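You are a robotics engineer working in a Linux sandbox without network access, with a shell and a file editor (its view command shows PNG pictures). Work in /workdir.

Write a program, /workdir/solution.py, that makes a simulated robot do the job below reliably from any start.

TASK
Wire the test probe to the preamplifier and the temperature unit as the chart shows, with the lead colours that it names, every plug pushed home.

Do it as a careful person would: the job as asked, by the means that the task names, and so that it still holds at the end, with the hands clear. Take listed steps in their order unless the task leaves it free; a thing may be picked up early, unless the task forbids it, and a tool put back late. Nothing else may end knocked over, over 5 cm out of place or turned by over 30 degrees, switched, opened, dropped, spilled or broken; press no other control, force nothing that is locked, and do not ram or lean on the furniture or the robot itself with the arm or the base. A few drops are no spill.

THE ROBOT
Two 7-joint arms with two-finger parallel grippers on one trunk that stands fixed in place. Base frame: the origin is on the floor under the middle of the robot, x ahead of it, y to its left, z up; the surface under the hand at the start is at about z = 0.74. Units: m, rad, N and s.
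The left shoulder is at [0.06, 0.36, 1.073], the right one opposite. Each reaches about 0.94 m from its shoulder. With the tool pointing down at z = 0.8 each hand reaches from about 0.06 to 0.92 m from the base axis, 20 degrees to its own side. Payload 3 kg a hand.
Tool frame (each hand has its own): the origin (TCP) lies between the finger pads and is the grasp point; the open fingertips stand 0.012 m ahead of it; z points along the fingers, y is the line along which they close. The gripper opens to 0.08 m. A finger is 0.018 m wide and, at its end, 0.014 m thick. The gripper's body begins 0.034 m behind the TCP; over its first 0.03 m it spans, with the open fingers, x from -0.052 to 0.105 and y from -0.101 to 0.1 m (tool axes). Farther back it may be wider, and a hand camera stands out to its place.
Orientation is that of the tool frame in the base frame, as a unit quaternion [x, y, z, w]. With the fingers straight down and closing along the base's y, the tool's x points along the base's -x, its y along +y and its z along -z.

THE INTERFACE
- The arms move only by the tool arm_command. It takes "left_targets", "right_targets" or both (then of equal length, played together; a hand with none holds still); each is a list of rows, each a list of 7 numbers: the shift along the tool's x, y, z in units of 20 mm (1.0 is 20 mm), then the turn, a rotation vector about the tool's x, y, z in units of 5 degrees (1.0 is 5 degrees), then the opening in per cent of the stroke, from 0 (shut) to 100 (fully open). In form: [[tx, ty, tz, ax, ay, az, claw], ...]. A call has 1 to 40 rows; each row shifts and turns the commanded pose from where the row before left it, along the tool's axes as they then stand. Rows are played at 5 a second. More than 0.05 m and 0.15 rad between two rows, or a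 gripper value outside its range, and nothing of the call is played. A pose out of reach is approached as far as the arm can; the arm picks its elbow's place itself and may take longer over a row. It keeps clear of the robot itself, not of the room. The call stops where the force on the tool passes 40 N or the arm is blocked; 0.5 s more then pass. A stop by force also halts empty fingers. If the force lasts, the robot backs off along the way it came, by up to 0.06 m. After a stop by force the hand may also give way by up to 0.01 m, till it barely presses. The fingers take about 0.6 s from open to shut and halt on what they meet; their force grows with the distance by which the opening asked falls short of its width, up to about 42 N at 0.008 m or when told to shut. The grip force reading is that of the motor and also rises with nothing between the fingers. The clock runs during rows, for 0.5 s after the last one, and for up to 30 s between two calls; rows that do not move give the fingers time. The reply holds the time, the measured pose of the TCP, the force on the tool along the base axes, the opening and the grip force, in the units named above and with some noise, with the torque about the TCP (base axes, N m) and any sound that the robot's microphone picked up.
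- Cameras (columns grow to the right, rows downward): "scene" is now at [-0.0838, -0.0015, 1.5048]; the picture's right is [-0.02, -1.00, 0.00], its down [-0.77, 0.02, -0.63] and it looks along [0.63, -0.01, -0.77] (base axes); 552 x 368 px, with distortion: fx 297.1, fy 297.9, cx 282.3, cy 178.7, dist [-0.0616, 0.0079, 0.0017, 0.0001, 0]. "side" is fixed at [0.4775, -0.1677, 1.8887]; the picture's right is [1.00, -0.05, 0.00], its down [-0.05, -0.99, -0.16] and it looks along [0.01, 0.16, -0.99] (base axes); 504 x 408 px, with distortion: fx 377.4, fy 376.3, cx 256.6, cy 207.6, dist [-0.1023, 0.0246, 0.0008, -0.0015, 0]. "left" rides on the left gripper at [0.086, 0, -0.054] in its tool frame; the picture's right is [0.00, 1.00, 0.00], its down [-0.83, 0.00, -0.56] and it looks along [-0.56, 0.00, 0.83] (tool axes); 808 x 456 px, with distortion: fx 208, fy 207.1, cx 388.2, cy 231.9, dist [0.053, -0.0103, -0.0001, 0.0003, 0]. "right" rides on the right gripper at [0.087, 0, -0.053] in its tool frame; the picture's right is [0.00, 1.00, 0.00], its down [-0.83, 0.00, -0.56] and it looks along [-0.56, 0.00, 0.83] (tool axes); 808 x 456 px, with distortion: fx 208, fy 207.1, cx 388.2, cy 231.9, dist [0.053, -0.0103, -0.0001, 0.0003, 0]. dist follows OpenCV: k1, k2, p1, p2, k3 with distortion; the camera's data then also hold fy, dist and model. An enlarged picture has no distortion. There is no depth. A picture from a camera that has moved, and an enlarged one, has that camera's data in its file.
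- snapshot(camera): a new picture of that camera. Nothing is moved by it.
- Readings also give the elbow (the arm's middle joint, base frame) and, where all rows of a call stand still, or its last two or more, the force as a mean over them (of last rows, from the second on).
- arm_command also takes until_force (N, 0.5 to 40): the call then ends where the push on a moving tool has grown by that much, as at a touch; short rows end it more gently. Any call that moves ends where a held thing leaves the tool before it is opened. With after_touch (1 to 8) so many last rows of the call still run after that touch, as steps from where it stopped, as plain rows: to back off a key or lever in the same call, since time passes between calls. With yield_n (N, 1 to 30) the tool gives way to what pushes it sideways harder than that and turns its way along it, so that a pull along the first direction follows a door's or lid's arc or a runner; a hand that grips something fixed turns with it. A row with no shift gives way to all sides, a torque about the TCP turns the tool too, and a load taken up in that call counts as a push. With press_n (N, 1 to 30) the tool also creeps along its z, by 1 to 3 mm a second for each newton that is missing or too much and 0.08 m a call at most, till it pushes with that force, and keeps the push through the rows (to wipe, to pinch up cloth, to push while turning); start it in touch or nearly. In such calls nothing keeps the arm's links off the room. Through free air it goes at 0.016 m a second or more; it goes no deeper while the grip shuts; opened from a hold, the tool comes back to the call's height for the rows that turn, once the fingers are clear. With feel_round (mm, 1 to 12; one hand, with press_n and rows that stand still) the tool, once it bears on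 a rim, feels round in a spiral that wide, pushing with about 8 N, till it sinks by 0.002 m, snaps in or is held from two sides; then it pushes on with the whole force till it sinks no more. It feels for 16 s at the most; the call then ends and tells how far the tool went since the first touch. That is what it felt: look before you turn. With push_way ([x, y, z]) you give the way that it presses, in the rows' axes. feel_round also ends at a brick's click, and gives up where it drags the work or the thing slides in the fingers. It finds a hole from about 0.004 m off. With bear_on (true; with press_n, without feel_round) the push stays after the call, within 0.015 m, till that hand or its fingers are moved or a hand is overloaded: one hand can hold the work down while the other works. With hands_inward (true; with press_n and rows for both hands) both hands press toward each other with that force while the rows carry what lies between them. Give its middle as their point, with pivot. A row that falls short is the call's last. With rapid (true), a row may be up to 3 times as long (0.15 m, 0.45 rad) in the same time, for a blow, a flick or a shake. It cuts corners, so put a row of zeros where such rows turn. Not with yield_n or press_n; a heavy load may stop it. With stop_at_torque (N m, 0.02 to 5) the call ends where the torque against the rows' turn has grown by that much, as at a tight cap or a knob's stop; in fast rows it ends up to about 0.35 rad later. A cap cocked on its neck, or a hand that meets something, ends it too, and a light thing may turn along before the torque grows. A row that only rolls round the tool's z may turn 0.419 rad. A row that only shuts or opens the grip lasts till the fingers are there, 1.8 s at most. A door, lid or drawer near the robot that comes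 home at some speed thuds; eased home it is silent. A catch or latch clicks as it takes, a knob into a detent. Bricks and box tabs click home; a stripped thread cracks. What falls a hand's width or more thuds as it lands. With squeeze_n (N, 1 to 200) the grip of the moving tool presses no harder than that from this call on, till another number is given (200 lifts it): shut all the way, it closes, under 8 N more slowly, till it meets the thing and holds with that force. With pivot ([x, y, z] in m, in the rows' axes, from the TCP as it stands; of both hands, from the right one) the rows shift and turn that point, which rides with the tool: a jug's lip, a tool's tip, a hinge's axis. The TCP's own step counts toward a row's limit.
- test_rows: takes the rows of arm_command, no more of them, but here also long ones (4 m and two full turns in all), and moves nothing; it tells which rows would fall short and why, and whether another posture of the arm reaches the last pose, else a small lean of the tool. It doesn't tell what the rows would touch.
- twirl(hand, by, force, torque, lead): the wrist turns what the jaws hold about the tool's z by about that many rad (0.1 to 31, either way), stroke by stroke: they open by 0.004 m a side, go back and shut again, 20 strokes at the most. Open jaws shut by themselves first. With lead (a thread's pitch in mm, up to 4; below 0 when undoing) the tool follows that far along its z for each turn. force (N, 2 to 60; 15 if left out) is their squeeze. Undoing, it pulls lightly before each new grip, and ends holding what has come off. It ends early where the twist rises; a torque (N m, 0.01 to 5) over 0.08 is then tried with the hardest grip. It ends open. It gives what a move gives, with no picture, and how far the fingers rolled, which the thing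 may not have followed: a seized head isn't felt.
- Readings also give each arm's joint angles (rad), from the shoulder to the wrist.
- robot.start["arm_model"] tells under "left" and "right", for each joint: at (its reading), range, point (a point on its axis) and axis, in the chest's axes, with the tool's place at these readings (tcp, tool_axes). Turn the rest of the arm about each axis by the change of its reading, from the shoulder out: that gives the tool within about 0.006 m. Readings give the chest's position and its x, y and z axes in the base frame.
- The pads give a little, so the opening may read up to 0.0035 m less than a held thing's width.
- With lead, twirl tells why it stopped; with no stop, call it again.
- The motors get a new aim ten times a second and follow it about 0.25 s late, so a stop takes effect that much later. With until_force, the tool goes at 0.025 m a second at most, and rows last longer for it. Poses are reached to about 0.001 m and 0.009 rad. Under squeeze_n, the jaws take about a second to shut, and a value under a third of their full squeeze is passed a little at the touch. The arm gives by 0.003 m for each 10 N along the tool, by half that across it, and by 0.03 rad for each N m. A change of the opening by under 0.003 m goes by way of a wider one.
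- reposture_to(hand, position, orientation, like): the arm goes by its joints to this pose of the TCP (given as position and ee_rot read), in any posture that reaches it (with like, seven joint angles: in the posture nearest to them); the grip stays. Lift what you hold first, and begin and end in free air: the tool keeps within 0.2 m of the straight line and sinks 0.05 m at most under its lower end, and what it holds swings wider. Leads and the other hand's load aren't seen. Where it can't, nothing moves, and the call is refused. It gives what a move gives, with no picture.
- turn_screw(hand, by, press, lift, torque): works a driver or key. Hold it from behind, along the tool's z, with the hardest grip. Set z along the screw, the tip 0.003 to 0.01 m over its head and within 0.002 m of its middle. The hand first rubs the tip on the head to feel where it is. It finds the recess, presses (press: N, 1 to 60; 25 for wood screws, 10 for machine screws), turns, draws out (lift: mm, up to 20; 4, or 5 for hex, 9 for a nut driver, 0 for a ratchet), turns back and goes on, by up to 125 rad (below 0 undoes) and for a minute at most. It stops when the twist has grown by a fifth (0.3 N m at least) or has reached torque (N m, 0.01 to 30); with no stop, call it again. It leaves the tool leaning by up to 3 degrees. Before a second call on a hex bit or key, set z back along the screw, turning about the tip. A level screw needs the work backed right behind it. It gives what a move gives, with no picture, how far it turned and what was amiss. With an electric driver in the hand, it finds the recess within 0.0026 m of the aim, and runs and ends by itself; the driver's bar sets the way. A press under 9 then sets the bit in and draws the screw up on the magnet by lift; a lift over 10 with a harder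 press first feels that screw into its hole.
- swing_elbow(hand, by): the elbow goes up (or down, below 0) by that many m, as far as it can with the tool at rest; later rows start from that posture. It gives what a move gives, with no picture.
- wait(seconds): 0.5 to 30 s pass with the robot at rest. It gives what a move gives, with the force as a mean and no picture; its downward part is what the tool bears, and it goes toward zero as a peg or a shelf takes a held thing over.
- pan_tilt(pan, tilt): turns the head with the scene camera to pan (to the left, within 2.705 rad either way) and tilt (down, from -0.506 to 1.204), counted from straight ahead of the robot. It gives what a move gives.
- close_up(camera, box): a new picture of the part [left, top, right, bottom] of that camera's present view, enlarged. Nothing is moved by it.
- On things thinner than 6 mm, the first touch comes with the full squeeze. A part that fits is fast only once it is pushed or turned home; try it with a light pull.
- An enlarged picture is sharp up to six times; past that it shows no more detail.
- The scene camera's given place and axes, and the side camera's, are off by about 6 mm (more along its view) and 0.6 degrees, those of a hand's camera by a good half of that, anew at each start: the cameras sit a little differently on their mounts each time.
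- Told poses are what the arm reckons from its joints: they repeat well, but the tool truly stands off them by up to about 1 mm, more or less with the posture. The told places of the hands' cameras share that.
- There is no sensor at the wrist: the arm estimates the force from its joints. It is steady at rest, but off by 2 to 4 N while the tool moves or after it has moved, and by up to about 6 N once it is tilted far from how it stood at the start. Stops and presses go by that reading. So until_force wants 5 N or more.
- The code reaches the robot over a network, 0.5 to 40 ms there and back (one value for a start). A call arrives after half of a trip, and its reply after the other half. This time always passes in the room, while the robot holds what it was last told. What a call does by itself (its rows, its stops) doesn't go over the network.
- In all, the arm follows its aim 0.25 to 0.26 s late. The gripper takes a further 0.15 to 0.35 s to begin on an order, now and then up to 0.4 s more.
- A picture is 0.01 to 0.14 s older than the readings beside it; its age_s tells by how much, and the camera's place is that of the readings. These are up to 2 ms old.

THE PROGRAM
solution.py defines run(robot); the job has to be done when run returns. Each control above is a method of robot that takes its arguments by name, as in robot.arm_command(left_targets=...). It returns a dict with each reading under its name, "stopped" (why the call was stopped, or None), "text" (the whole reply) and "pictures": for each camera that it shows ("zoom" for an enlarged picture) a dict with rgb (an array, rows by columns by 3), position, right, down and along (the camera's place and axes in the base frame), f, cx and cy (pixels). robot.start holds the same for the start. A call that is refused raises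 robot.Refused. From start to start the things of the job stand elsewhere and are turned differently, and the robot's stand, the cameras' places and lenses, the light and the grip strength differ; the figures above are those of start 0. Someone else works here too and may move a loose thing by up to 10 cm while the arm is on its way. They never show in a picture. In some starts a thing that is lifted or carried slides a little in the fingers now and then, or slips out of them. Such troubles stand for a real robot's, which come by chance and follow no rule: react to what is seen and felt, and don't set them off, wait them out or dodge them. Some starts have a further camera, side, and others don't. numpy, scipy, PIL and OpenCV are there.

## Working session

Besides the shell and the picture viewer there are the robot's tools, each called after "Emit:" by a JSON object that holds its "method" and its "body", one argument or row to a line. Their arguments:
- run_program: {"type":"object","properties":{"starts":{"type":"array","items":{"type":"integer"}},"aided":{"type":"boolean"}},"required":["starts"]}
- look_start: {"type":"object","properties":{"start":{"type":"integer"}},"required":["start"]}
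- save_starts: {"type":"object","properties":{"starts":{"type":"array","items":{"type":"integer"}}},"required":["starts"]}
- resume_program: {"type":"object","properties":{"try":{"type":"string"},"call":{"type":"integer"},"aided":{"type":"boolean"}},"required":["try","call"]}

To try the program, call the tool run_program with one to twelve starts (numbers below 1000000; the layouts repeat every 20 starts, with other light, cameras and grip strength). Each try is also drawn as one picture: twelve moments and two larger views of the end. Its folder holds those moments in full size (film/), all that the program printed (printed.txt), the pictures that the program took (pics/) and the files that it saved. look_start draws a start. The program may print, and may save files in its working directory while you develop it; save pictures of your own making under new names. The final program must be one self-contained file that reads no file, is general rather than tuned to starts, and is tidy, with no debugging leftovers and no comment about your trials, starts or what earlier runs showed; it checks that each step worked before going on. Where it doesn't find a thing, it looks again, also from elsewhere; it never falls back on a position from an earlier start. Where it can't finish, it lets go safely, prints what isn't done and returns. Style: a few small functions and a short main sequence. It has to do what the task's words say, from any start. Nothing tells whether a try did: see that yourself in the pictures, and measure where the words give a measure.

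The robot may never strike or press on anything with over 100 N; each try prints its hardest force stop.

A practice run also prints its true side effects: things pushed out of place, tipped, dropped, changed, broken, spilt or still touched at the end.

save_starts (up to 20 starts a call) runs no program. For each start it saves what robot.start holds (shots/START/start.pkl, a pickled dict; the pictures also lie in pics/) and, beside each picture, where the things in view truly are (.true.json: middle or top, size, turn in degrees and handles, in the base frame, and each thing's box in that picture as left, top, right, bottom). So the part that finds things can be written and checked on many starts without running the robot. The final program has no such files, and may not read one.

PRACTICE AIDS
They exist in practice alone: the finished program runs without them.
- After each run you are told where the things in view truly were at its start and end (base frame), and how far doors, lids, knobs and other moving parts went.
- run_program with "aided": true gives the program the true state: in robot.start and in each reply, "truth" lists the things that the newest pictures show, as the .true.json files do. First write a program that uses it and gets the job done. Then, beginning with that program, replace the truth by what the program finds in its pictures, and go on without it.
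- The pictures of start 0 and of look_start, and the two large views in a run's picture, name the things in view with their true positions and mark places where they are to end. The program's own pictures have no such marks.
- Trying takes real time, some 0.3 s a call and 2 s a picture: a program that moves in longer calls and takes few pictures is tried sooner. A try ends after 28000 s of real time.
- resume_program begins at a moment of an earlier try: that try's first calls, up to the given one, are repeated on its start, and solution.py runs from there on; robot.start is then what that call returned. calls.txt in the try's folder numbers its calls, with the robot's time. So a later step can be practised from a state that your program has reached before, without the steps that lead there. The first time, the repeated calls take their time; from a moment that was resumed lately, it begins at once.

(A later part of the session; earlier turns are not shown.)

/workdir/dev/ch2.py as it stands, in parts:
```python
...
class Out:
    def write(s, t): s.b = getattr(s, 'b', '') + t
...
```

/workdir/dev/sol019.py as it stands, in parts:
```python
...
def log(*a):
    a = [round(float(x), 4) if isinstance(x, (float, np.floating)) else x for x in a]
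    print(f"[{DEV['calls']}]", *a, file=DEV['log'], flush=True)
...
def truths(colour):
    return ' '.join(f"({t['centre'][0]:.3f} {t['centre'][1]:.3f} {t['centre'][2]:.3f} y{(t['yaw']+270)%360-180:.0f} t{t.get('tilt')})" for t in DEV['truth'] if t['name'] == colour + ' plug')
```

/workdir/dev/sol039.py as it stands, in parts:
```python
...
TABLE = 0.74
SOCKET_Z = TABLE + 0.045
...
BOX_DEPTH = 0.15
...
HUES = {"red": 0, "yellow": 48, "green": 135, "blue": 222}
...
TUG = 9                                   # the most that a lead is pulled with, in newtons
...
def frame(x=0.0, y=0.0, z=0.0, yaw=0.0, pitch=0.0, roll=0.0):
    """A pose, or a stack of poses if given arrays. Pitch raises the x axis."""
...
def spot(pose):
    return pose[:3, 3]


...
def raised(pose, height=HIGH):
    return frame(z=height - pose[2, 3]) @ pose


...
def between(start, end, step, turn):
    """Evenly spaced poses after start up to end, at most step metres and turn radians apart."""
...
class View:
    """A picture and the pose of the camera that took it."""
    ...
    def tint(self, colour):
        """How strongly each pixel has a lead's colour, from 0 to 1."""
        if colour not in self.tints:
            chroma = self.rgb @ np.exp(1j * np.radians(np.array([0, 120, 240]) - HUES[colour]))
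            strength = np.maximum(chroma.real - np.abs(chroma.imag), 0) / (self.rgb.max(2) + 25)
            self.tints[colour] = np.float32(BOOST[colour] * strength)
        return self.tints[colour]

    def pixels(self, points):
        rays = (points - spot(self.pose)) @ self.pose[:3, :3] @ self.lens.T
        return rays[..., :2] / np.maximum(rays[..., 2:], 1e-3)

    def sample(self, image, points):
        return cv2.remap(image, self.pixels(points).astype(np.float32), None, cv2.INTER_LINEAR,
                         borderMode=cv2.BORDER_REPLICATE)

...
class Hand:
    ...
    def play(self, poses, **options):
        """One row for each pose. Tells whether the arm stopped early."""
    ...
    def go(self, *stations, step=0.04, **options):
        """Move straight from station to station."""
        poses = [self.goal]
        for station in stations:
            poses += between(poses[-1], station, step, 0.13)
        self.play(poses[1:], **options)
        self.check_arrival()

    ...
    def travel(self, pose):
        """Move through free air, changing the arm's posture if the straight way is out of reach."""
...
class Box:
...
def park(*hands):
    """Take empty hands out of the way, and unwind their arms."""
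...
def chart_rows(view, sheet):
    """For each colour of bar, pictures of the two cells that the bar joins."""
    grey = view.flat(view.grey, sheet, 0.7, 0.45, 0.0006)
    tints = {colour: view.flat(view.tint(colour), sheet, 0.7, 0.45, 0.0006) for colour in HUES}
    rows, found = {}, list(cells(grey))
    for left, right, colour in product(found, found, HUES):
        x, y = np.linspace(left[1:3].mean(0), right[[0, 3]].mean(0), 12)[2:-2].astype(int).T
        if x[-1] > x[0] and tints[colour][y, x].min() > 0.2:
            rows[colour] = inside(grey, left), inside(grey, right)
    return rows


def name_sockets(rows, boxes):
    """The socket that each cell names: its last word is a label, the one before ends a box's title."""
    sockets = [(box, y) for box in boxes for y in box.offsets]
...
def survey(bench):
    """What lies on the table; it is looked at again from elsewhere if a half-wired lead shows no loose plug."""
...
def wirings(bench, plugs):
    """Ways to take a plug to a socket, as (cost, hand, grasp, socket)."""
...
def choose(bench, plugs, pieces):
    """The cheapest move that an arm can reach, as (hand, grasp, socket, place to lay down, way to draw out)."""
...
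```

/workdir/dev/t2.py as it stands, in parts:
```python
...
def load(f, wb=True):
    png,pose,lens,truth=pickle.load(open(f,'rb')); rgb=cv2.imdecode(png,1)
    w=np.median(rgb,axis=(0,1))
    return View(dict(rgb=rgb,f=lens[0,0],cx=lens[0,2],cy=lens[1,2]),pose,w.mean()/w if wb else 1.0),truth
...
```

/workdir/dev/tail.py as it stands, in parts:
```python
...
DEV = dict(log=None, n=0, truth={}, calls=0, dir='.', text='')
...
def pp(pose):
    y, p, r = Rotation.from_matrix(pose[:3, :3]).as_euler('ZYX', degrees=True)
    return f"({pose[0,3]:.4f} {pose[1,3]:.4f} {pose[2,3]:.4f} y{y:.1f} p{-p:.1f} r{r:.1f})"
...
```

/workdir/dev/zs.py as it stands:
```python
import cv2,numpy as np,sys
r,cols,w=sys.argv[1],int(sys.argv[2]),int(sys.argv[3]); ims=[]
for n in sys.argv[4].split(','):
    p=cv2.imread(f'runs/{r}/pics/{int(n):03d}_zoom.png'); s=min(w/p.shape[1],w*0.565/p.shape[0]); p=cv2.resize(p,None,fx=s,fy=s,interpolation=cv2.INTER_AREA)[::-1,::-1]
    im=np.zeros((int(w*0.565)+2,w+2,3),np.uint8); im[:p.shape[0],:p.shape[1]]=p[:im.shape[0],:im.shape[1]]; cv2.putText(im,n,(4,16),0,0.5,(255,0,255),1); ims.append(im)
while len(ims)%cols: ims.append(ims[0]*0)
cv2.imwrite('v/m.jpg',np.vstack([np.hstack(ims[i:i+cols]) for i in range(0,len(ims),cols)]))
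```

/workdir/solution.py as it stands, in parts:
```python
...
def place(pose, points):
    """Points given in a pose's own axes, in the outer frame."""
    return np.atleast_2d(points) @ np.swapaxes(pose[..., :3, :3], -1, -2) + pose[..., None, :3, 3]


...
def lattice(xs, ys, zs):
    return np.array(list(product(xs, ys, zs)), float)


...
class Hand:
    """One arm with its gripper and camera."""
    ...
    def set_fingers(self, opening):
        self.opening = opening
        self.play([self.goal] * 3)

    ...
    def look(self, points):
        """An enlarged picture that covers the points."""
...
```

View /workdir/v/m.jpg

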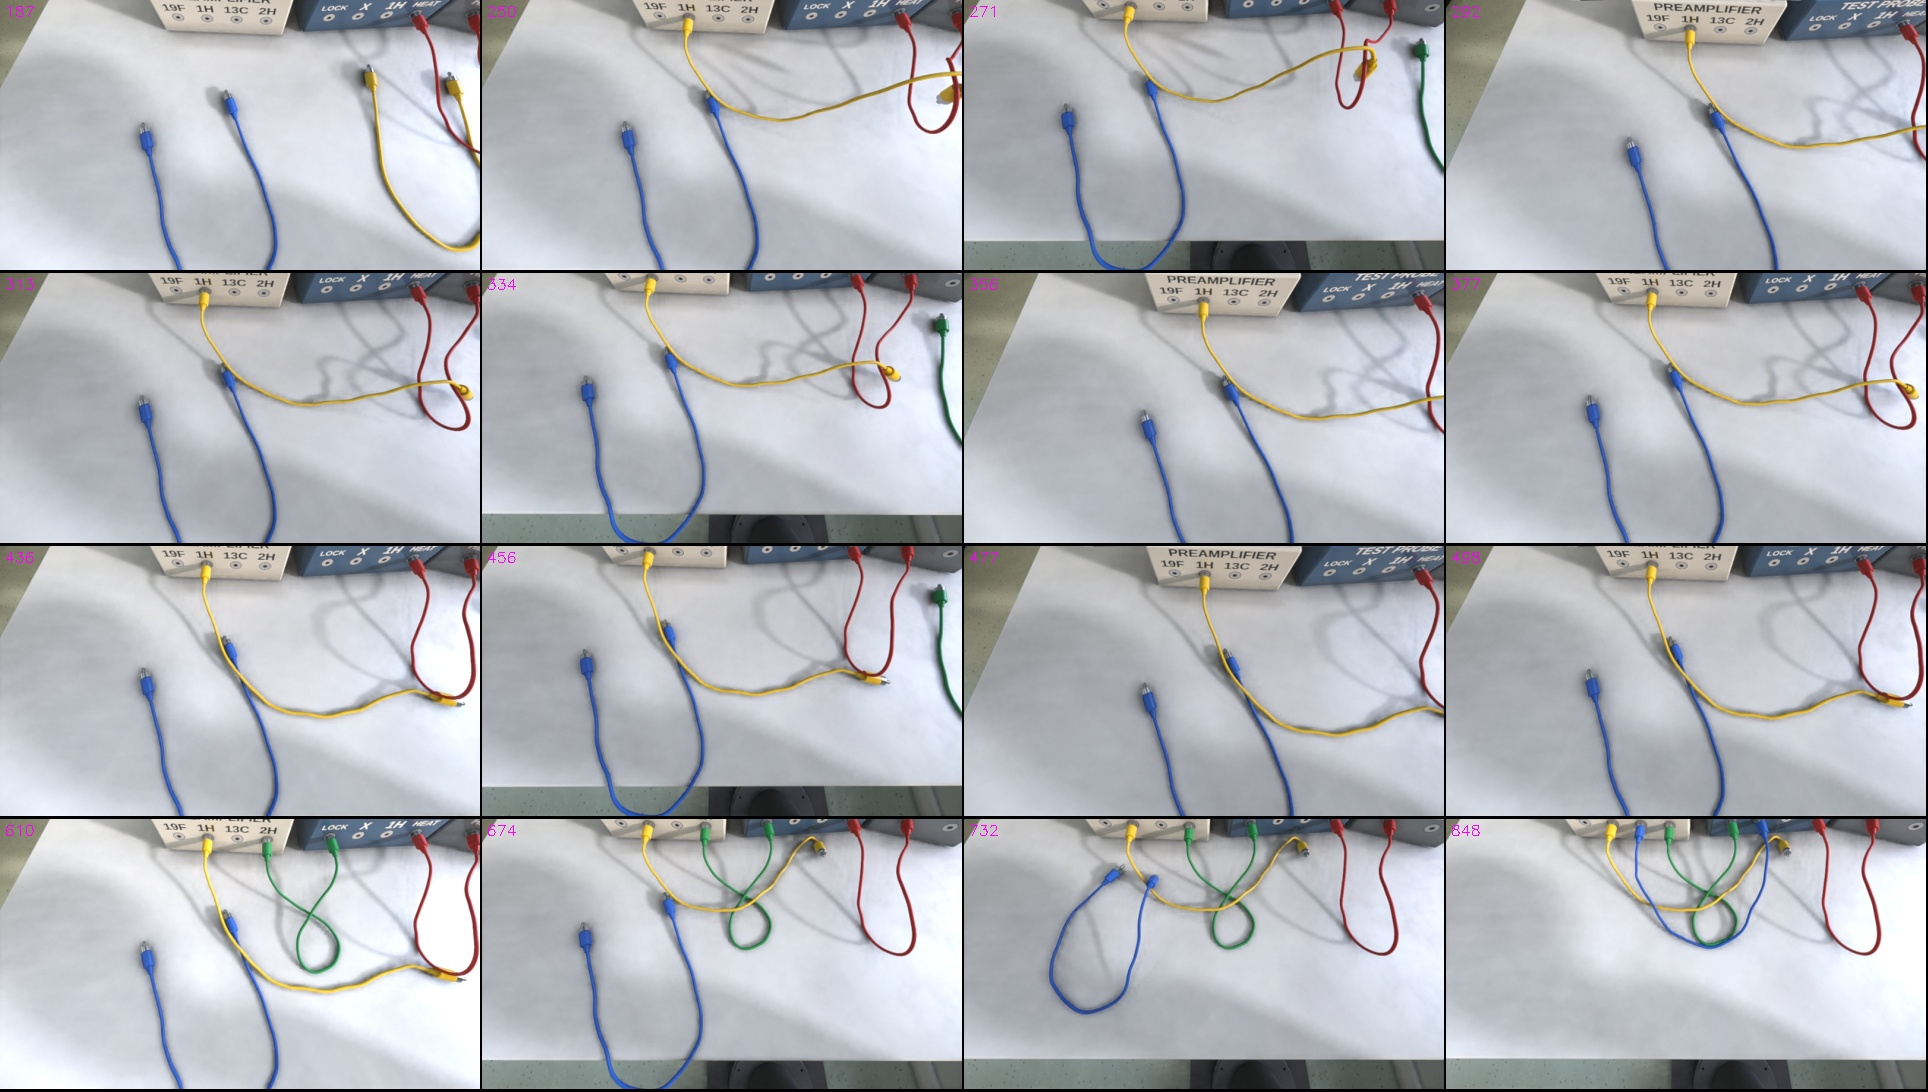

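```bash
cd /workdir && python3 dev/zs.py 044_start86 4 480 305,310,352,383,552,557,565,589,594,638,667,715,744,983,1546,1622
```

```text
(no output)
```

View /workdir/v/m.jpg

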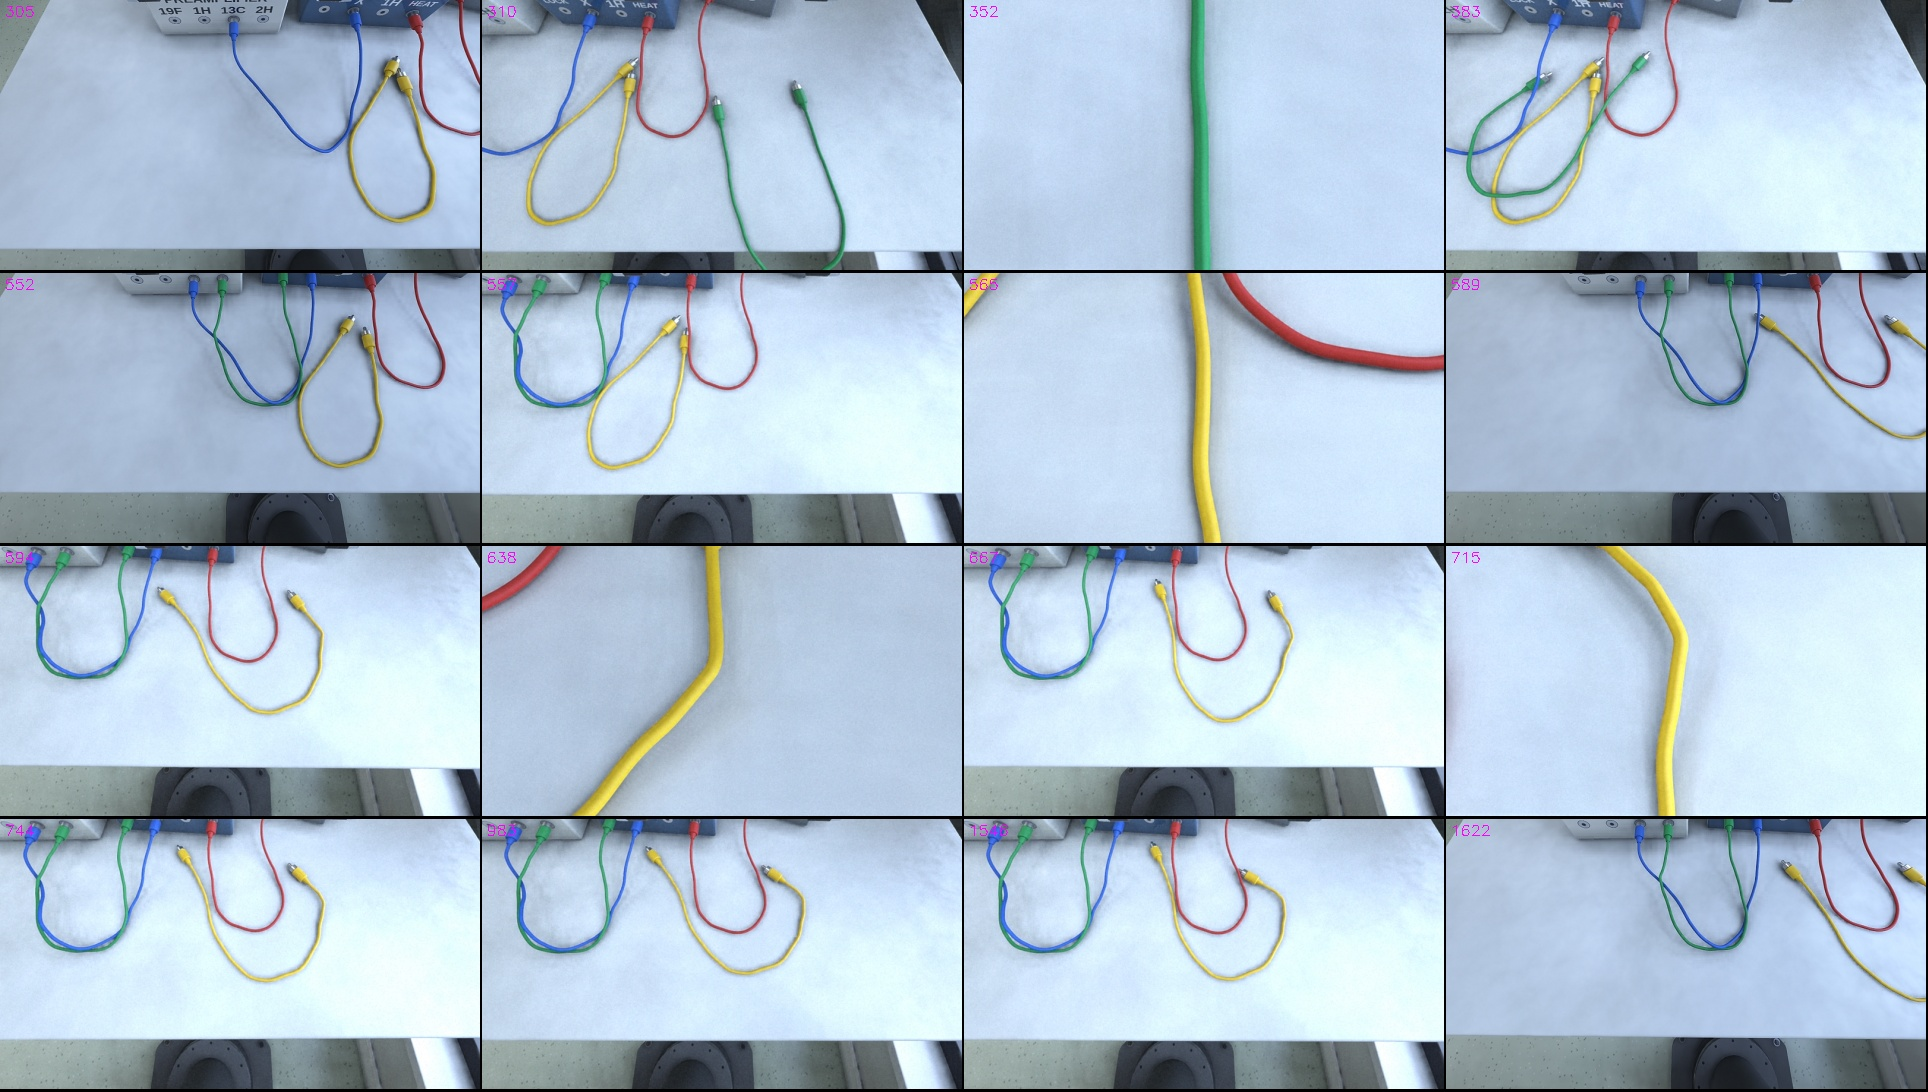

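```bash
cd /workdir && ls dev; cat dev/x_state.py; cat dev/build.py; sed -n 60,199p src/b_boxes.py
```

```text
b70.pkl
b70_1.pkl
ba.py
base.py
build.py
c70.pkl
cal.pkl
cands.pkl
ch.py
ch1.py
ch10.py
ch2.py
ch3.py
ch4.py
ch5.py
ch6.py
ch7.py
ch8.py
ch9.py
charts.pkl
clut.py
elb.py
ends.py
f1.py
h1.py
ins.py
land.py
lay.py
layouts.json
lint.py
m1.py
mkx.sh
mont.py
order.py
p1.py
peaks.py
peek.py
pic.py
pl.sh
pushes.py
rp.py
sh.fn
sights.pkl
sm.sh
sol016.py
sol019.py
sol037.py
sol039.py
sq.sh
src_v1
src_v10_before_words
src_v11
src_v2
src_v3
src_v4
src_v5
src_v6
src_v7
src_v8
src_v9
sub.py
surveys.pkl
t1.py
t10.py
t11.py
t12.py
t13.py
t13b.py
t14.py
t15.py
t2.py
t20.py
t21.py
t22.py
t23.py
t24.py
t25.py
t26.py
t27.py
t28.py
t3.py
t30.py
t4.py
t5.py
t6.py
t7.py
t8.py
tail.py
v70.pkl
v70_1.pkl
vw.py
x0.py
x1.py
x2.py
x3.py
x4.py
x_drop.py
x_elbow.py
x_land.py
x_nudge.py
x_pivot.py
x_prep.py
x_reseat.py
x_restart.py
x_state.py
zl.py
zs.py

import json as _json
STATE = [((0.6310, 0.2862, 1.7), 4), ((0.6340, 0.0160, 0.5), 4), ((0.6189, -0.2179, -13.5), 2)]
def prepare(hands):
    for hand in hands:
        calibrate(hand)
        park(hand)
    boxes = []
    for (x, y, yaw), n in STATE:
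        box = Box(frame(x, y, SOCKET_Z, yaw), n)
        hand = nearer_hand(hands, box.pose)
        hand.travel(before(box.pose))
        view = hand.look(box.corners(0.02))
        park(hand)
        box.face = view.flat(view.grey, box.pose @ frame(z=LABEL_Z), BOX_WIDTH[box.count], 0.076, TILE_RES)
        boxes.append(box)
    colours = [None, 'yellow', 'blue', 'green', 'green', 'blue', 'yellow', 'red', 'red', None]
    places = [(box, y) for box in boxes for y in box.offsets]
    sockets = [Socket(b, y, c) for (b, y), c in zip(places, colours) if c]
    seen = {}
    for hand in hands:
        hand.travel(frame(0.45, 0.15 * hand.outward, 1.05)); hand.look(lattice([0.3, 0.7], [-0.4, 0.4], [TABLE])); park(hand)
        for t in DEV['truth']:
            if t['name'].endswith('plug'): seen[tuple(np.round(t['centre'], 2))] = t
    for s in sockets:
        s.wired = s.snapped = any(norm(np.array(t['centre']) - spot(s.pose)) < 0.022 for t in seen.values())
    log('STATE', [(s.colour, s.wired) for s in sockets])
    return Bench(hands, boxes, sockets)
_run0 = run
def run(robot):
    a = robot.snapshot(camera='left'); b = robot.snapshot(camera='right')
    robot.start = dict(robot.wait(seconds=0.5), pictures={**a['pictures'], **b['pictures']})
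    _run0(robot)
import sys, re, glob
# build.py [final] [files...]
args = sys.argv[1:]
final = 'final' in args
files = [a for a in args if a.endswith('.py')] or sorted(glob.glob('src/*.py'))
src = ''.join(open(f).read() for f in files)
if final:
    src = ''.join(l for l in src.splitlines(True) if not l.lstrip().startswith('#D')).rstrip() + '\n'
else:
    src = re.sub(r'^(\s*)#D ', r'\1', src, flags=re.M) + open('dev/tail.py').read()
open('solution.py', 'w').write(src)
print(len(src.splitlines()), 'lines')
    return np.where(np.abs(likeness) <= 1, likeness, 0)


def find_sockets(view, res=0.0008):
    """Floor-plan places at which the view shows a socket, as (likeness, x, y)."""
    found, tile = [], socket_tile(res)
    grey = cv2.GaussianBlur(view.grey, (0, 0), 0.7)
    for yaw, reach in product((-25, 0, 25), np.arange(0.14, 0.54, 0.0015)):
        pose = frame(*spot(view.pose)[:2], SOCKET_Z, yaw) @ frame(reach)
        likeness = match_tile(view.flat(grey, pose, 0.7, TILE, res), tile, res)[0]
        for column in np.flatnonzero(likeness > 0.7):
            found.append((likeness[column], *place(pose, [0, (len(likeness) // 2 - column) * res, 0])[0, :2]))
    return found


def group_sockets(found):
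    """Boxes, from left to right, wherever sockets stand in an evenly spaced row."""
    sockets, boxes = [], []
    for _, *point in sorted(found, reverse=True):
        if all(norm(point - other) > 0.03 for other in sockets):
            sockets.append(np.array(point))
    for count in sorted(SOCKET_PITCH, reverse=True):
        for left, right in product(sockets, sockets):
            across = left - right
            row = np.linspace(left, right, count)
            if (across[1] > 0.6 * norm(across) and abs(norm(across) / (count - 1) / SOCKET_PITCH[count] - 1) < 0.1
                    and all(norm(sockets - point, axis=1).min() < 0.008 for point in row)
                    and all(norm(row.mean(0) - spot(box.pose)[:2]) > 0.16 for box in boxes)):
                boxes.append(Box(frame(*row.mean(0), SOCKET_Z, np.degrees(np.arctan2(-across[0], across[1]))), count))
    return sorted(boxes, key=lambda box: -box.pose[1, 3])


def align(view, pose, tiles, least):
    """The pose at which a face with these tiles (y, z, picture) is seen, or None if too few of them fit."""
    for reach in (0.012, 0.003):
        points, seen = [], []
        for y, z, tile in tiles:
            patch = view.flat(view.grey, pose @ frame(0, y, z), TILE + 2 * reach, TILE + 2 * reach, TILE_RES)
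            likeness = match_tile(patch, tile, TILE_RES)
            _, best, _, peak = cv2.minMaxLoc(likeness)
            if best > 0.7:
                points.append((0, y, z))
                seen.append((0, *((y, z) + (len(likeness) // 2 - np.array(peak)) * TILE_RES)))
        if len(points) < least:
            return None
        seen = view.pixels(place(pose, seen))
        millimetre = view.lens[0, 0] / norm(spot(pose) - spot(view.pose)) / 1000

        def misses(change):
            moved = pose @ frame(*change)
            return np.append((view.pixels(place(moved, points)) - seen) / millimetre, (moved[2, 3] - SOCKET_Z) * 200)

        fit = least_squares(misses, np.zeros(4), loss="soft_l1", f_scale=0.3, x_scale=[1, 1, 1, 1000])
        pose = pose @ frame(*fit.x)
    #D log('align', len(tiles), len(points), np.sum(norm(fit.fun[:-1].reshape(-1, 2), axis=1) < 1), 'rms', fit.fun[:-1].std(), pp(pose))
    return pose if np.sum(norm(fit.fun[:-1].reshape(-1, 2), axis=1) < 1) >= least else None


def nearer_hand(hands, pose):
    return hands[int(pose[1, 3] < 0)]


def park(*hands):
    """Take empty hands out of the way, and unwind their arms."""
    for hand in hands:
        pose = frame(0.42, 0.43 * hand.outward, 1.1)
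        if hand.goal[2, 3] < BOX_TOP:
            hand.go(raised(hand.goal))
        hand.opening = 0.08
        if not np.allclose(hand.goal, pose):
            hand.travel(pose)
        if not np.allclose(hand.joints, POSTURES[hand.side], atol=0.6):
            hand.reposture(pose)


def before(pose):
    """Where a hand stands to see the face round a socket or of a box."""
    return pose @ frame(-0.075, 0, 0.118, pitch=TILT)


def study_face(hands, box, aside=0.0):
    """Look at a box from the front, to learn its exact pose and keep a picture of its face."""
    hand = nearer_hand(hands, box.pose)
    hand.travel(before(box.pose @ frame(y=aside)))
    view = hand.look(box.corners(0.02))
    park(hand)
    pose = align(view, box.pose, [(y, 0, socket_tile(TILE_RES)) for y in box.offsets], box.count)
    if pose is not None:
        box.pose = pose
        box.face = view.flat(view.grey, pose @ frame(z=LABEL_Z), BOX_WIDTH[box.count], 0.076, TILE_RES)
    return pose is not None


def find_boxes(hands):
    """The three boxes, looked for from one place after another."""
    boxes = []
    for x, y in ((0.47, 0.18), (0.52, 0.3), (0.52, 0.05), (0.45, 0.38)):
        found = []
        for hand in hands:
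            hand.travel(frame(x, y * hand.outward, 0.98, pitch=18))
            ahead = lattice([x + 0.06, x + 0.38], hand.pose[1, 3] + [-0.27, 0.27], [0.76, 0.81])
            found += find_sockets(hand.look(ahead))
            park(hand)
        for box in group_sockets(found):
            #D log('group', box.count, pp(box.pose))
            if all(norm(spot(box.pose) - spot(other.pose)) > 0.15 for other in boxes) and study_face(hands, box):
                boxes.append(box)
        if len(boxes) == 3:
            return sorted(boxes, key=lambda box: -box.pose[1, 3])
    raise Snag("the three boxes were not found")


def rediscover(view, box, res=0.0016):
    """Where within a hand's breadth of its last place the view shows the face of a box that was moved."""
    face = cv2.resize(box.face, None, fx=TILE_RES / res, fy=TILE_RES / res, interpolation=cv2.INTER_AREA)
    grey, found = cv2.GaussianBlur(view.grey, (0, 0), 1.2), []
    for yaw, ahead in product(range(-30, 31, 6), np.arange(-0.12, 0.121, 0.003)):
        pose = box.pose @ frame(ahead, yaw=yaw)
        strip = view.flat(grey, pose @ frame(z=LABEL_Z), BOX_WIDTH[box.count] + 0.26, (len(face) + 2) * res, res)
        likeness = cv2.matchTemplate(strip, face, cv2.TM_CCOEFF_NORMED).max(0)
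        found.append((likeness.max(), pose @ frame(y=(len(likeness) / 2 - np.argmax(likeness)) * res)))
    return max(found, key=lambda one: one[0])[1]


def check_box(hand, box, offset=0.0):
    """Go in front of a box and measure its pose anew, following it if it was moved. Gives the view."""
    for _ in range(3):
        hand.travel(before(box.pose @ frame(y=offset)))
        view = hand.look(box.corners(0.02))
        pose = align(view, box.pose, box.tiles(), 5)
        if pose is not None:
            box.pose = pose
            return view
        hand.travel(frame(-0.04, 0, 0.04) @ hand.goal)
        view = hand.look(box.corners(0.12))
        pose = align(view, rediscover(view, box), box.tiles(), 5)
        #D log('REDISCOVER', pose is not None and pp(pose))
        box.pose = box.pose if pose is None else pose
    raise Snag("a box was lost from sight")
```

```bash
cd /workdir && cat dev/tail.py | head -80; cat > dev/x_hook.py <<'E'

STRAT = 'look'
def state(hand, tag):
    view = hand.look(place(hand.pose, lattice([-0.009], [-0.07, 0.07], [-0.02, 0.04])))
    print(tag, pp(hand.pose), np.round(hand.force, 1), [(t['name'], np.round(t['centre'], 3).tolist()) for t in DEV['truth'] if t['name'].startswith('blue')])
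    return view
_run1 = run
def run(robot):
    a = robot.snapshot(camera='left'); b = robot.snapshot(camera='right')
    robot.start = dict(robot.wait(seconds=0.5), pictures={**a['pictures'], **b['pictures']})
    hand = Hand(robot, 'left'); hand.opening = 0.036
    print(robot.start['pictures']['left'].keys())
    view = hand.look(place(hand.pose, lattice([-0.009], [-0.07, 0.07], [-0.02, 0.04])))
    import pickle
    pickle.dump((view.rgb, view.pose, view.lens, hand.pose, hand.width), open('hook.pkl', 'wb'))
    hand.set_fingers(0.08)
    view = hand.look(place(hand.pose, lattice([-0.009], [-0.07, 0.07], [-0.02, 0.04])))
    pickle.dump((view.rgb, view.pose, view.lens, hand.pose, hand.width), open('hook2.pkl', 'wb'))
E
python3 dev/build.py src/*.py dev/x_hook.py; tail -30 solution.py | head -5
```

```text
# ======================== development only
import pickle as _pickle, traceback as _tb, time as _time
np.set_printoptions(precision=4, suppress=True, linewidth=200)
DEV = dict(log=None, n=0, truth={}, calls=0, dir='.', text='')
def log(*a):
    a = [round(float(x), 4) if isinstance(x, (float, np.floating)) else x for x in a]
    print(f"[{DEV['calls']}]", *a, file=DEV['log'], flush=True)
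def pp(pose):
    y, p, r = Rotation.from_matrix(pose[:3, :3]).as_euler('ZYX', degrees=True)
    return f"({pose[0,3]:.4f} {pose[1,3]:.4f} {pose[2,3]:.4f} y{y:.1f} p{-p:.1f} r{r:.1f})"
def log_reply(hand, r):
    extra = ' '.join(f'{k}={r[k]}' for k in r if k not in DEV['keys'] and k != 'truth' and 'allow a turn' not in k and 'mean' not in k and 'stop' not in k)
    log(f"   t={r['time']:.1f} {hand.side[0]} {pp(hand.pose)} err={np.round((spot(hand.pose)-spot(hand.goal))*1000,1)} F={np.round(hand.force,1)} w={hand.width} q={np.round(r[hand.side+'_joint angles'],1).tolist()} {(r['stopped'] or '')[:90]} {extra}")
def save_image(name, im):
    im = np.clip(im, 0, 255).astype(np.uint8)
    DEV['n'] += 1
    cv2.imwrite(f"{DEV['dir']}/d{DEV['calls']:03d}_{name}.jpg", im[..., ::-1] if im.ndim == 3 else im)
def true_pose(t):
    return frame(*t['centre'], t['yaw'] + 90, 0)
class Recorder:
    def __init__(s, robot):
        s._r = robot; s.start = robot.start; s.Refused = robot.Refused
        s._f = open('rec.pkl', 'wb'); s._put('start', {}, robot.start)
    def _put(s, name, kw, r):
        r = dict(r); r['pictures'] = {c: dict(p, rgb=cv2.imencode('.png', p['rgb'])[1]) for c, p in r.get('pictures', {}).items()}
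        _pickle.dump((name, kw, r), s._f); s._f.flush()
    def __getattr__(s, name):
        def call(**kw):
            DEV['calls'] += 1
            r = getattr(s._r, name)(**kw); s._put(name, kw, r)
            if 'truth' in r: DEV['truth'] = r['truth']
            DEV['text'] = r.get('text', ''); DEV['reply'] = r
            return r
        return call
_run = run
def run(robot):
    DEV['keys'] = set(robot.start); DEV['calls'] = 0
    if type(robot).__name__ != 'Replay':
        DEV['log'] = open('log.txt', 'w'); robot = Recorder(robot)
    t0 = _time.process_time()
    try: _run(robot)
    except Exception:
        log(_tb.format_exc()); print(_tb.format_exc()[-600:])
    log('cpu', _time.process_time() - t0)
def truth_of(colour, pose):
    ts = [t for t in DEV['truth'] if t['name'] == colour + ' plug']
    if not ts: return 'no truth'
    t = min(ts, key=lambda t: norm(np.array(t['centre']) - spot(pose)))
    e = inv(pose) @ frame(*t['centre'], t['yaw'] + 90, 90 - t.get('tilt', 0))
    return f"T{np.round(spot(e) * 1000, 1)} y{heading(e):.0f} tilt{t.get('tilt')}"
def keep(name, view, extra=None):
    _pickle.dump((cv2.imencode('.png', view.rgb.clip(0, 255).astype(np.uint8))[1], view.pose, view.lens, (DEV['truth'], extra)), open(f"{DEV['dir']}/{name}.view", 'wb'))
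def truths(colour):
    return ' '.join(f"({t['centre'][0]:.3f} {t['centre'][1]:.3f} {t['centre'][2]:.3f} y{(t['yaw']+270)%360-180:.0f} t{t.get('tilt')})" for t in DEV['truth'] if t['name'] == colour + ' plug')
1401 lines
        r = dict(r); r['pictures'] = {c: dict(p, rgb=cv2.imencode('.png', p['rgb'])[1]) for c, p in r.get('pictures', {}).items()}
        _pickle.dump((name, kw, r), s._f); s._f.flush()
    def __getattr__(s, name):
        def call(**kw):
            DEV['calls'] += 1
```

Emit:
{"method": "resume_program", "body": {
  "try": "044_start88",
  "call": 235,
  "aided": true
}}

```text
start 88: the program ran to its end; ended at 403 s after 6 calls; force stops 0; side effects: coax blue is still touched; picture: runs/048_start88/film.png
truly, at the start (base frame, m): blue lead middle [0.4, 0.164, 0.744]; blue plug middle [0.533, 0.2, 0.748], turned -104.0 degrees; blue plug middle [0.521, 0.072, 0.748], turned -103.0 degrees; red lead middle [0.484, 0.158, 0.743]; red plug middle [0.619, 0.208, 0.748], turned -100.0 degrees; red plug middle [0.605, 0.076, 0.748], turned -96.0 degrees; yellow lead middle [0.441, -0.039, 0.743]; yellow plug middle [0.572, 0.025, 0.748], turned -91.0 degrees; yellow plug middle [0.57, -0.107, 0.748], turned -91.0 degrees; green lead middle [0.471, -0.335, 0.743]; green plug middle [0.575, -0.232, 0.748], turned -72.0 degrees; green plug middle [0.615, -0.357, 0.748], turned -72.0 degrees; preamplifier middle [0.754, 0.231, 0.793], turned -87.0 degrees; temperature unit middle [0.813, -0.252, 0.793], turned -89.0 degrees; test probe middle [0.766, -0.03, 0.88], turned -92.0 degrees
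truly, at the end (base frame, m): blue lead middle [0.514, 0.131, 0.828]; blue plug middle [0.526, 0.123, 0.777], turned -164.0 degrees; blue plug middle [0.665, 0.2, 0.785], turned -84.0 degrees; red lead middle [0.575, -0.166, 0.761]; red plug middle [0.679, -0.102, 0.786], turned -91.0 degrees; red plug middle [0.722, -0.218, 0.785], turned -90.0 degrees; yellow lead middle [0.441, -0.039, 0.743]; yellow plug middle [0.572, 0.025, 0.748], turned -91.0 degrees; yellow plug middle [0.57, -0.107, 0.748], turned -91.0 degrees; green lead middle [0.471, -0.334, 0.743]; green plug middle [0.575, -0.232, 0.748], turned -72.0 degrees; green plug middle [0.615, -0.357, 0.748], turned -72.0 degrees; test probe middle [0.766, -0.03, 0.88], turned -92.0 degrees; preamplifier middle [0.754, 0.231, 0.793], turned -87.0 degrees
dict_keys(['position', 'right', 'down', 'along', 'f', 'cx', 'cy', 'fy', 'dist', 'model', 'age_s', 'rgb'])
```

```bash
cd /workdir && cp dev/sol039.py solution.py && ls runs/048_start88 && cat > dev/hk.py <<'E'
import pickle,sys,cv2,numpy as np
sys.path.insert(0,'dev'); import sol039 as S
ims=[]
for f in ('hook','hook2'):
    rgb,pose,lens,hp,w=pickle.load(open(f'runs/048_start88/{f}.pkl','rb'))
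    v=S.View(dict(rgb=rgb,f=lens[0,0],cx=lens[0,2],cy=lens[1,2]),pose)
    im=np.ascontiguousarray(rgb.astype(np.uint8)[...,::-1])
    for s in (-1,1):
        for z in np.arange(-0.01,0.036,0.005):
            for y in np.arange(0,0.031,0.005):
                p=v.pixels(S.place(hp,[-0.009,s*(w/2+y),z]))[0]
                cv2.circle(im,(int(p[0]),int(p[1])),2,(0,0,255) if abs(z)<1e-6 or y==0 else (0,255,255),-1)
    ims.append(im)
cv2.imwrite('v/m.jpg',np.hstack(ims))
E
python3 dev/hk.py
```

```text
calls.txt
film
film.png
hook.pkl
hook2.pkl
log.txt
pics
printed.txt
rec.pkl
solution.py
```

View /workdir/v/m.jpg

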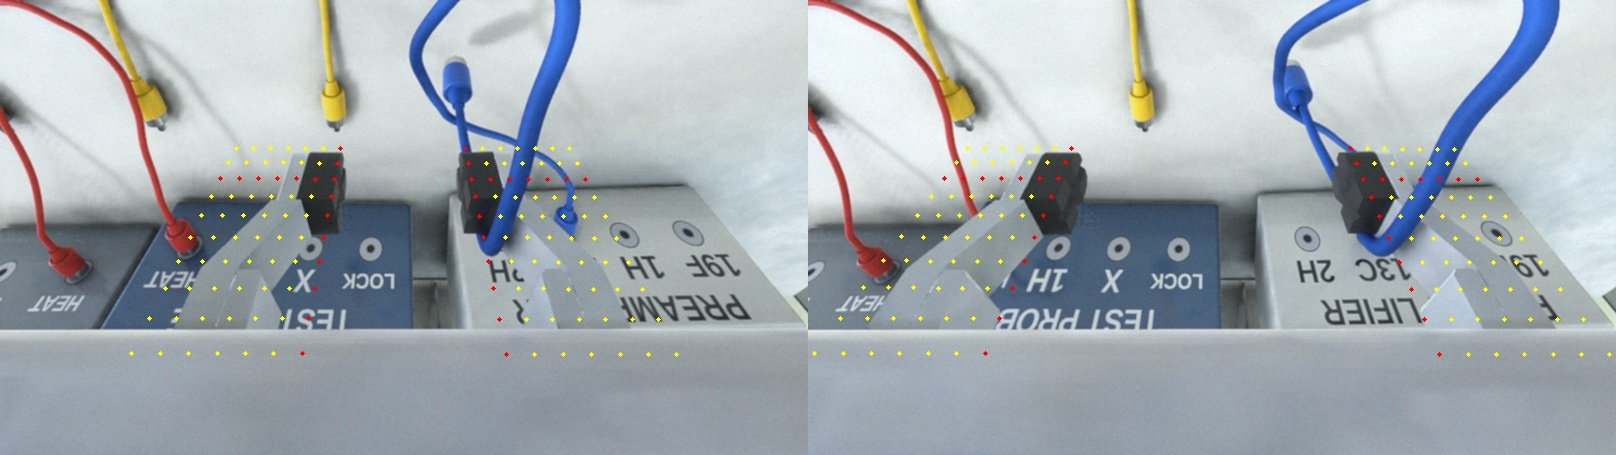

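```bash
cd /workdir && cat > dev/x_hook.py <<'E'

def hooked_side(hand):
    view = hand.look(place(hand.pose, lattice([-0.009], [-0.07, 0.07], [-0.02, 0.04])))
    heights = np.linspace(-0.006, 0.028, 35)
    across = hand.width / 2 + np.interp(heights, [0, 0.02], [0.006, 0.018])
    out = []
    for side in (1, -1):
        points = place(hand.pose, np.transpose([np.full(35, -0.009), side * across, heights]))[None]
        out.append(max((view.sample(view.tint(colour), points)[0] > 0.3).sum() for colour in HUES))
    print(pp(hand.pose), np.round(hand.force, 1), out, truths('blue'))
    return out

def run(robot):
    a = robot.snapshot(camera='left'); b = robot.snapshot(camera='right')
    robot.start = dict(robot.wait(seconds=0.5), pictures={**a['pictures'], **b['pictures']})
    hand = Hand(robot, 'left'); hand.opening = 0.036
    for k in range(3):
        out = hooked_side(hand)
        if max(out) < 2: break
        side = 1 if out[0] > out[1] else -1
        low = raised(hand.goal, TABLE + 0.022)
        hand.play(between(hand.goal, low, 0.02, 1), until_force=TUG)
        hooked_side(hand)
        hand.set_fingers(0.08)
        hand.play(between(hand.goal, hand.goal @ frame(y=0.02 * side), 0.02, 1), until_force=TUG)
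        hooked_side(hand)
        hand.go(raised(hand.goal))
    hooked_side(hand)
E
python3 dev/build.py src/*.py dev/x_hook.py
```

```text
1411 lines
```

Emit:
{"method": "resume_program", "body": {
  "try": "044_start88",
  "call": 235,
  "aided": true
}}

```text
start 88: the program ran to its end; ended at 411 s after 12 calls; force stops 0; side effects: none; picture: runs/049_start88/film.png
truly, at the start (base frame, m): blue lead middle [0.4, 0.164, 0.744]; blue plug middle [0.533, 0.2, 0.748], turned -104.0 degrees; blue plug middle [0.521, 0.072, 0.748], turned -103.0 degrees; red lead middle [0.484, 0.158, 0.743]; red plug middle [0.619, 0.208, 0.748], turned -100.0 degrees; red plug middle [0.605, 0.076, 0.748], turned -96.0 degrees; yellow lead middle [0.441, -0.039, 0.743]; yellow plug middle [0.572, 0.025, 0.748], turned -91.0 degrees; yellow plug middle [0.57, -0.107, 0.748], turned -91.0 degrees; green lead middle [0.471, -0.335, 0.743]; green plug middle [0.575, -0.232, 0.748], turned -72.0 degrees; green plug middle [0.615, -0.357, 0.748], turned -72.0 degrees; preamplifier middle [0.754, 0.231, 0.793], turned -87.0 degrees; temperature unit middle [0.813, -0.252, 0.793], turned -89.0 degrees; test probe middle [0.766, -0.03, 0.88], turned -92.0 degrees
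truly, at the end (base frame, m): blue lead middle [0.517, 0.109, 0.762]; blue plug middle [0.547, 0.125, 0.749], turned 161.0 degrees; blue plug middle [0.665, 0.2, 0.785], turned -84.0 degrees; red lead middle [0.575, -0.166, 0.761]; red plug middle [0.679, -0.102, 0.786], turned -91.0 degrees; red plug middle [0.722, -0.218, 0.785], turned -90.0 degrees; yellow lead middle [0.441, -0.039, 0.743]; yellow plug middle [0.572, 0.025, 0.748], turned -91.0 degrees; yellow plug middle [0.57, -0.107, 0.748], turned -91.0 degrees; green lead middle [0.471, -0.334, 0.743]; green plug middle [0.575, -0.232, 0.748], turned -72.0 degrees; green plug middle [0.615, -0.357, 0.748], turned -72.0 degrees; preamplifier middle [0.754, 0.231, 0.793], turned -87.0 degrees; test probe middle [0.766, -0.03, 0.88], turned -92.0 degrees
(0.4949 0.0725 0.8713 y0.1 p-0.1 r0.1) [ 0.  -2.3  0.2] [np.int64(5), np.int64(0)] (0.524 0.105 0.777 y-73 t8) (0.665 0.200 0.785 y6 t91)
(0.4952 0.0718 0.7619 y0.1 p-0.1 r0.1) [-0.2 -0.5  1.3] [np.int64(0), np.int64(0)] (0.547 0.125 0.749 y-109 t83) (0.665 0.200 0.785 y6 t91)
(0.4950 0.0916 0.7623 y0.1 p-0.1 r0.0) [ 0.8 -2.1 -0.3] [np.int64(0), np.int64(0)] (0.547 0.125 0.749 y-109 t83) (0.665 0.200 0.785 y6 t91)
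(0.4953 0.0928 0.8716 y0.1 p-0.0 r0.0) [ 0.1 -0.3  0.5] [np.int64(0), np.int64(0)] (0.547 0.125 0.749 y-109 t83) (0.665 0.200 0.785 y6 t91)
(0.4953 0.0928 0.8716 y0.1 p-0.0 r0.0) [ 0.1 -0.3  0.5] [np.int64(0), np.int64(0)] (0.547 0.125 0.749 y-109 t83) (0.665 0.200 0.785 y6 t91)
```

```bash
cd /workdir && python3 - <<'E'
s=open('dev/x_state.py').read()
a=s.index("    boxes = []"); b=s.index("        hand = nearer_hand")
s=s[:a]+'''    found = {}
    for hand in hands:
        hand.travel(frame(0.45, 0.15 * hand.outward, 1.05, pitch=10)); hand.look(lattice([0.3, 0.9], [-0.4, 0.4], [TABLE])); park(hand)
        found.update({t['name']: t for t in DEV['truth']})
    boxes = []
    for name, n in (('preamplifier', 4), ('test probe', 4), ('temperature unit', 2)):
        t = found[name]
        box = Box(frame(*t['centre'][:2], SOCKET_Z, (t['yaw'] + 180) % 180 - 90) @ frame(-BOX_DEPTH / 2), n)
        log('BOX', pp(box.pose))
'''+s[b:]
s=s.replace("STATE = [((0.6310, 0.2862, 1.7), 4), ((0.6340, 0.0160, 0.5), 4), ((0.6189, -0.2179, -13.5), 2)]\n","")
open('dev/x_state.py','w').write(s)
open('dev/x_why.py','w').write('''
_reaches = Hand.reaches
def _r(self, *st):
    ok = _reaches(self, *st)
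    if not ok and len(st) > 1:
        log('NOREACH', self.side, len(st), pp(st[1]), [(k, str(v)[:150]) for k, v in DEV['reply'].items() if 'short' in k], [np.round(spot(s), 2).tolist() for s in st[3:]])
    return ok
Hand.reaches = _r
def wire(bench):
    plugs, pieces = survey(bench)
    for o in sorted(wirings(bench, plugs), key=lambda o: o[0])[:14]:
        log('OPT', o[0], o[1].side, pp(o[2].part), o[2].skew, pp(o[3].pose))
    choose(bench, plugs, pieces)
''')
E
sed -n 606,616p runs/044_start86/calls.txt; python3 dev/build.py src/*.py dev/x_state.py dev/x_why.py
```

```text
606 1016.4 s test_rows
607 1018.3 s arm_command
608 1018.3 s close_up
609 1018.4 s test_rows
610 1020.3 s arm_command
611 1020.5 s test_rows
612 1023.0 s arm_command
613 1023.0 s close_up
614 1023.0 s test_rows
615 1025.4 s arm_command
616 1026.8 s test_rows
1434 lines
```

Emit:
{"method": "resume_program", "body": {
  "try": "044_start86",
  "call": 615,
  "aided": true
}}

```text
start 86: the program ran to its end; ended at 1049 s after 28 calls; force stops 0; side effects: none; picture: runs/050_start86/film.png
truly, at the start (base frame, m): blue lead middle [0.379, 0.308, 0.743]; blue plug middle [0.49, 0.402, 0.748], turned -77.0 degrees; blue plug middle [0.52, 0.274, 0.748], turned -77.0 degrees; red lead middle [0.382, 0.103, 0.743]; red plug middle [0.501, 0.187, 0.748], turned -82.0 degrees; red plug middle [0.52, 0.056, 0.748], turned -82.0 degrees; yellow lead middle [0.324, 0.01, 0.744]; yellow plug middle [0.439, 0.099, 0.748], turned -78.0 degrees; yellow plug middle [0.464, -0.029, 0.748], turned -79.0 degrees; green lead middle [0.306, -0.263, 0.743]; green plug middle [0.42, -0.174, 0.748], turned -79.0 degrees; green plug middle [0.446, -0.303, 0.748], turned -79.0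 degrees; preamplifier middle [0.64, 0.276, 0.793], turned -89.0 degrees; temperature unit middle [0.697, -0.225, 0.793], turned -109.0 degrees; wiring chart middle [0.844, 0.294, 0.903], turned -91.0 degrees; test probe middle [0.651, 0.013, 0.88], turned -94.0 degrees
truly, at the end (base frame, m): blue lead middle [0.438, 0.132, 0.77]; blue plug middle [0.566, 0.044, 0.784], turned 88.0 degrees; blue plug middle [0.548, 0.25, 0.785], turned -88.0 degrees; red lead middle [0.472, -0.119, 0.757]; red plug middle [0.561, -0.056, 0.785], turned -94.0 degrees; red plug middle [0.624, -0.162, 0.785], turned -109.0 degrees; yellow lead middle [0.38, -0.14, 0.744]; yellow plug middle [0.513, -0.025, 0.748], turned -67.0 degrees; yellow plug middle [0.49, -0.231, 0.748], turned -72.0 degrees; green lead middle [0.435, 0.137, 0.766]; green plug middle [0.571, 0.093, 0.785], turned 86.0 degrees; green plug middle [0.55, 0.2, 0.785], turned 91.0 degrees; preamplifier middle [0.64, 0.276, 0.793], turned -89.0 degrees
Traceback (most recent call last):
  File "solution.py", line 1421, in run
    try: _run(robot)
         ~~~~^^^^^^^
  File "solution.py", line 1366, in run
    _run0(robot)
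    ~~~~~^^^^^^^
  File "solution.py", line 1323, in run
    wire(prepare(hands))
         ~~~~~~~^^^^^^^
  File "solution.py", line 1341, in prepare
    t = found[name]
        ~~~~~^^^^^^
KeyError: 'test probe'
```

```bash
cd /workdir && python3 - <<'E'
s=open('dev/x_state.py').read()
s=s.replace("hand.travel(frame(0.45, 0.15 * hand.outward, 1.05, pitch=10)); hand.look(lattice([0.3, 0.9], [-0.4, 0.4], [TABLE])); park(hand)\n        found.update({t['name']: t for t in DEV['truth']})",
"hand.travel(frame(0.45, 0.15 * hand.outward, 1.05, pitch=15)); hand.robot.snapshot(camera=hand.side)\n        found.update({t['name']: t for t in DEV['truth']}); park(hand)\n        hand.robot.snapshot(camera='scene'); found.update({t['name']: t for t in DEV['truth']})")
s=s.replace("hand.look(lattice([0.3, 0.7], [-0.4, 0.4], [TABLE])); park(hand)\n        for t in DEV['truth']:\n            if t['name'].endswith('plug'): seen[tuple(np.round(t['centre'], 2))] = t",
"hand.look(lattice([0.3, 0.7], [-0.4, 0.4], [TABLE]))\n        for t in DEV['truth']:\n            if t['name'].endswith('plug'): seen[tuple(np.round(t['centre'], 2))] = t\n        park(hand)")
open('dev/x_state.py','w').write(s)
E
python3 dev/build.py src/*.py dev/x_state.py dev/x_why.py
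```

```text
1436 lines
```

Emit:
{"method": "resume_program", "body": {
  "try": "044_start86",
  "call": 615,
  "aided": true
}}

```text
start 86: the program ran to its end; ended at 1085 s after 82 calls; force stops 0; side effects: none; picture: runs/051_start86/film.png
truly, at the start (base frame, m): blue lead middle [0.379, 0.308, 0.743]; blue plug middle [0.49, 0.402, 0.748], turned -77.0 degrees; blue plug middle [0.52, 0.274, 0.748], turned -77.0 degrees; red lead middle [0.382, 0.103, 0.743]; red plug middle [0.501, 0.187, 0.748], turned -82.0 degrees; red plug middle [0.52, 0.056, 0.748], turned -82.0 degrees; yellow lead middle [0.324, 0.01, 0.744]; yellow plug middle [0.439, 0.099, 0.748], turned -78.0 degrees; yellow plug middle [0.464, -0.029, 0.748], turned -79.0 degrees; green lead middle [0.306, -0.263, 0.743]; green plug middle [0.42, -0.174, 0.748], turned -79.0 degrees; green plug middle [0.446, -0.303, 0.748], turned -79.0 degrees; preamplifier middle [0.64, 0.276, 0.793], turned -89.0 degrees; temperature unit middle [0.697, -0.225, 0.793], turned -109.0 degrees; wiring chart middle [0.844, 0.294, 0.903], turned -91.0 degrees; test probe middle [0.651, 0.013, 0.88], turned -94.0 degrees
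truly, at the end (base frame, m): blue lead middle [0.438, 0.132, 0.77]; blue plug middle [0.566, 0.044, 0.784], turned 88.0 degrees; blue plug middle [0.548, 0.25, 0.785], turned -88.0 degrees; red lead middle [0.472, -0.119, 0.757]; red plug middle [0.561, -0.056, 0.785], turned -94.0 degrees; red plug middle [0.624, -0.162, 0.785], turned -109.0 degrees; yellow lead middle [0.38, -0.14, 0.744]; yellow plug middle [0.513, -0.025, 0.748], turned -67.0 degrees; yellow plug middle [0.49, -0.231, 0.748], turned -72.0 degrees; green lead middle [0.435, 0.137, 0.766]; green plug middle [0.571, 0.093, 0.785], turned 86.0 degrees; green plug middle [0.55, 0.2, 0.785], turned 91.0 degrees; preamplifier middle [0.64, 0.276, 0.793], turned -89.0 degrees
```

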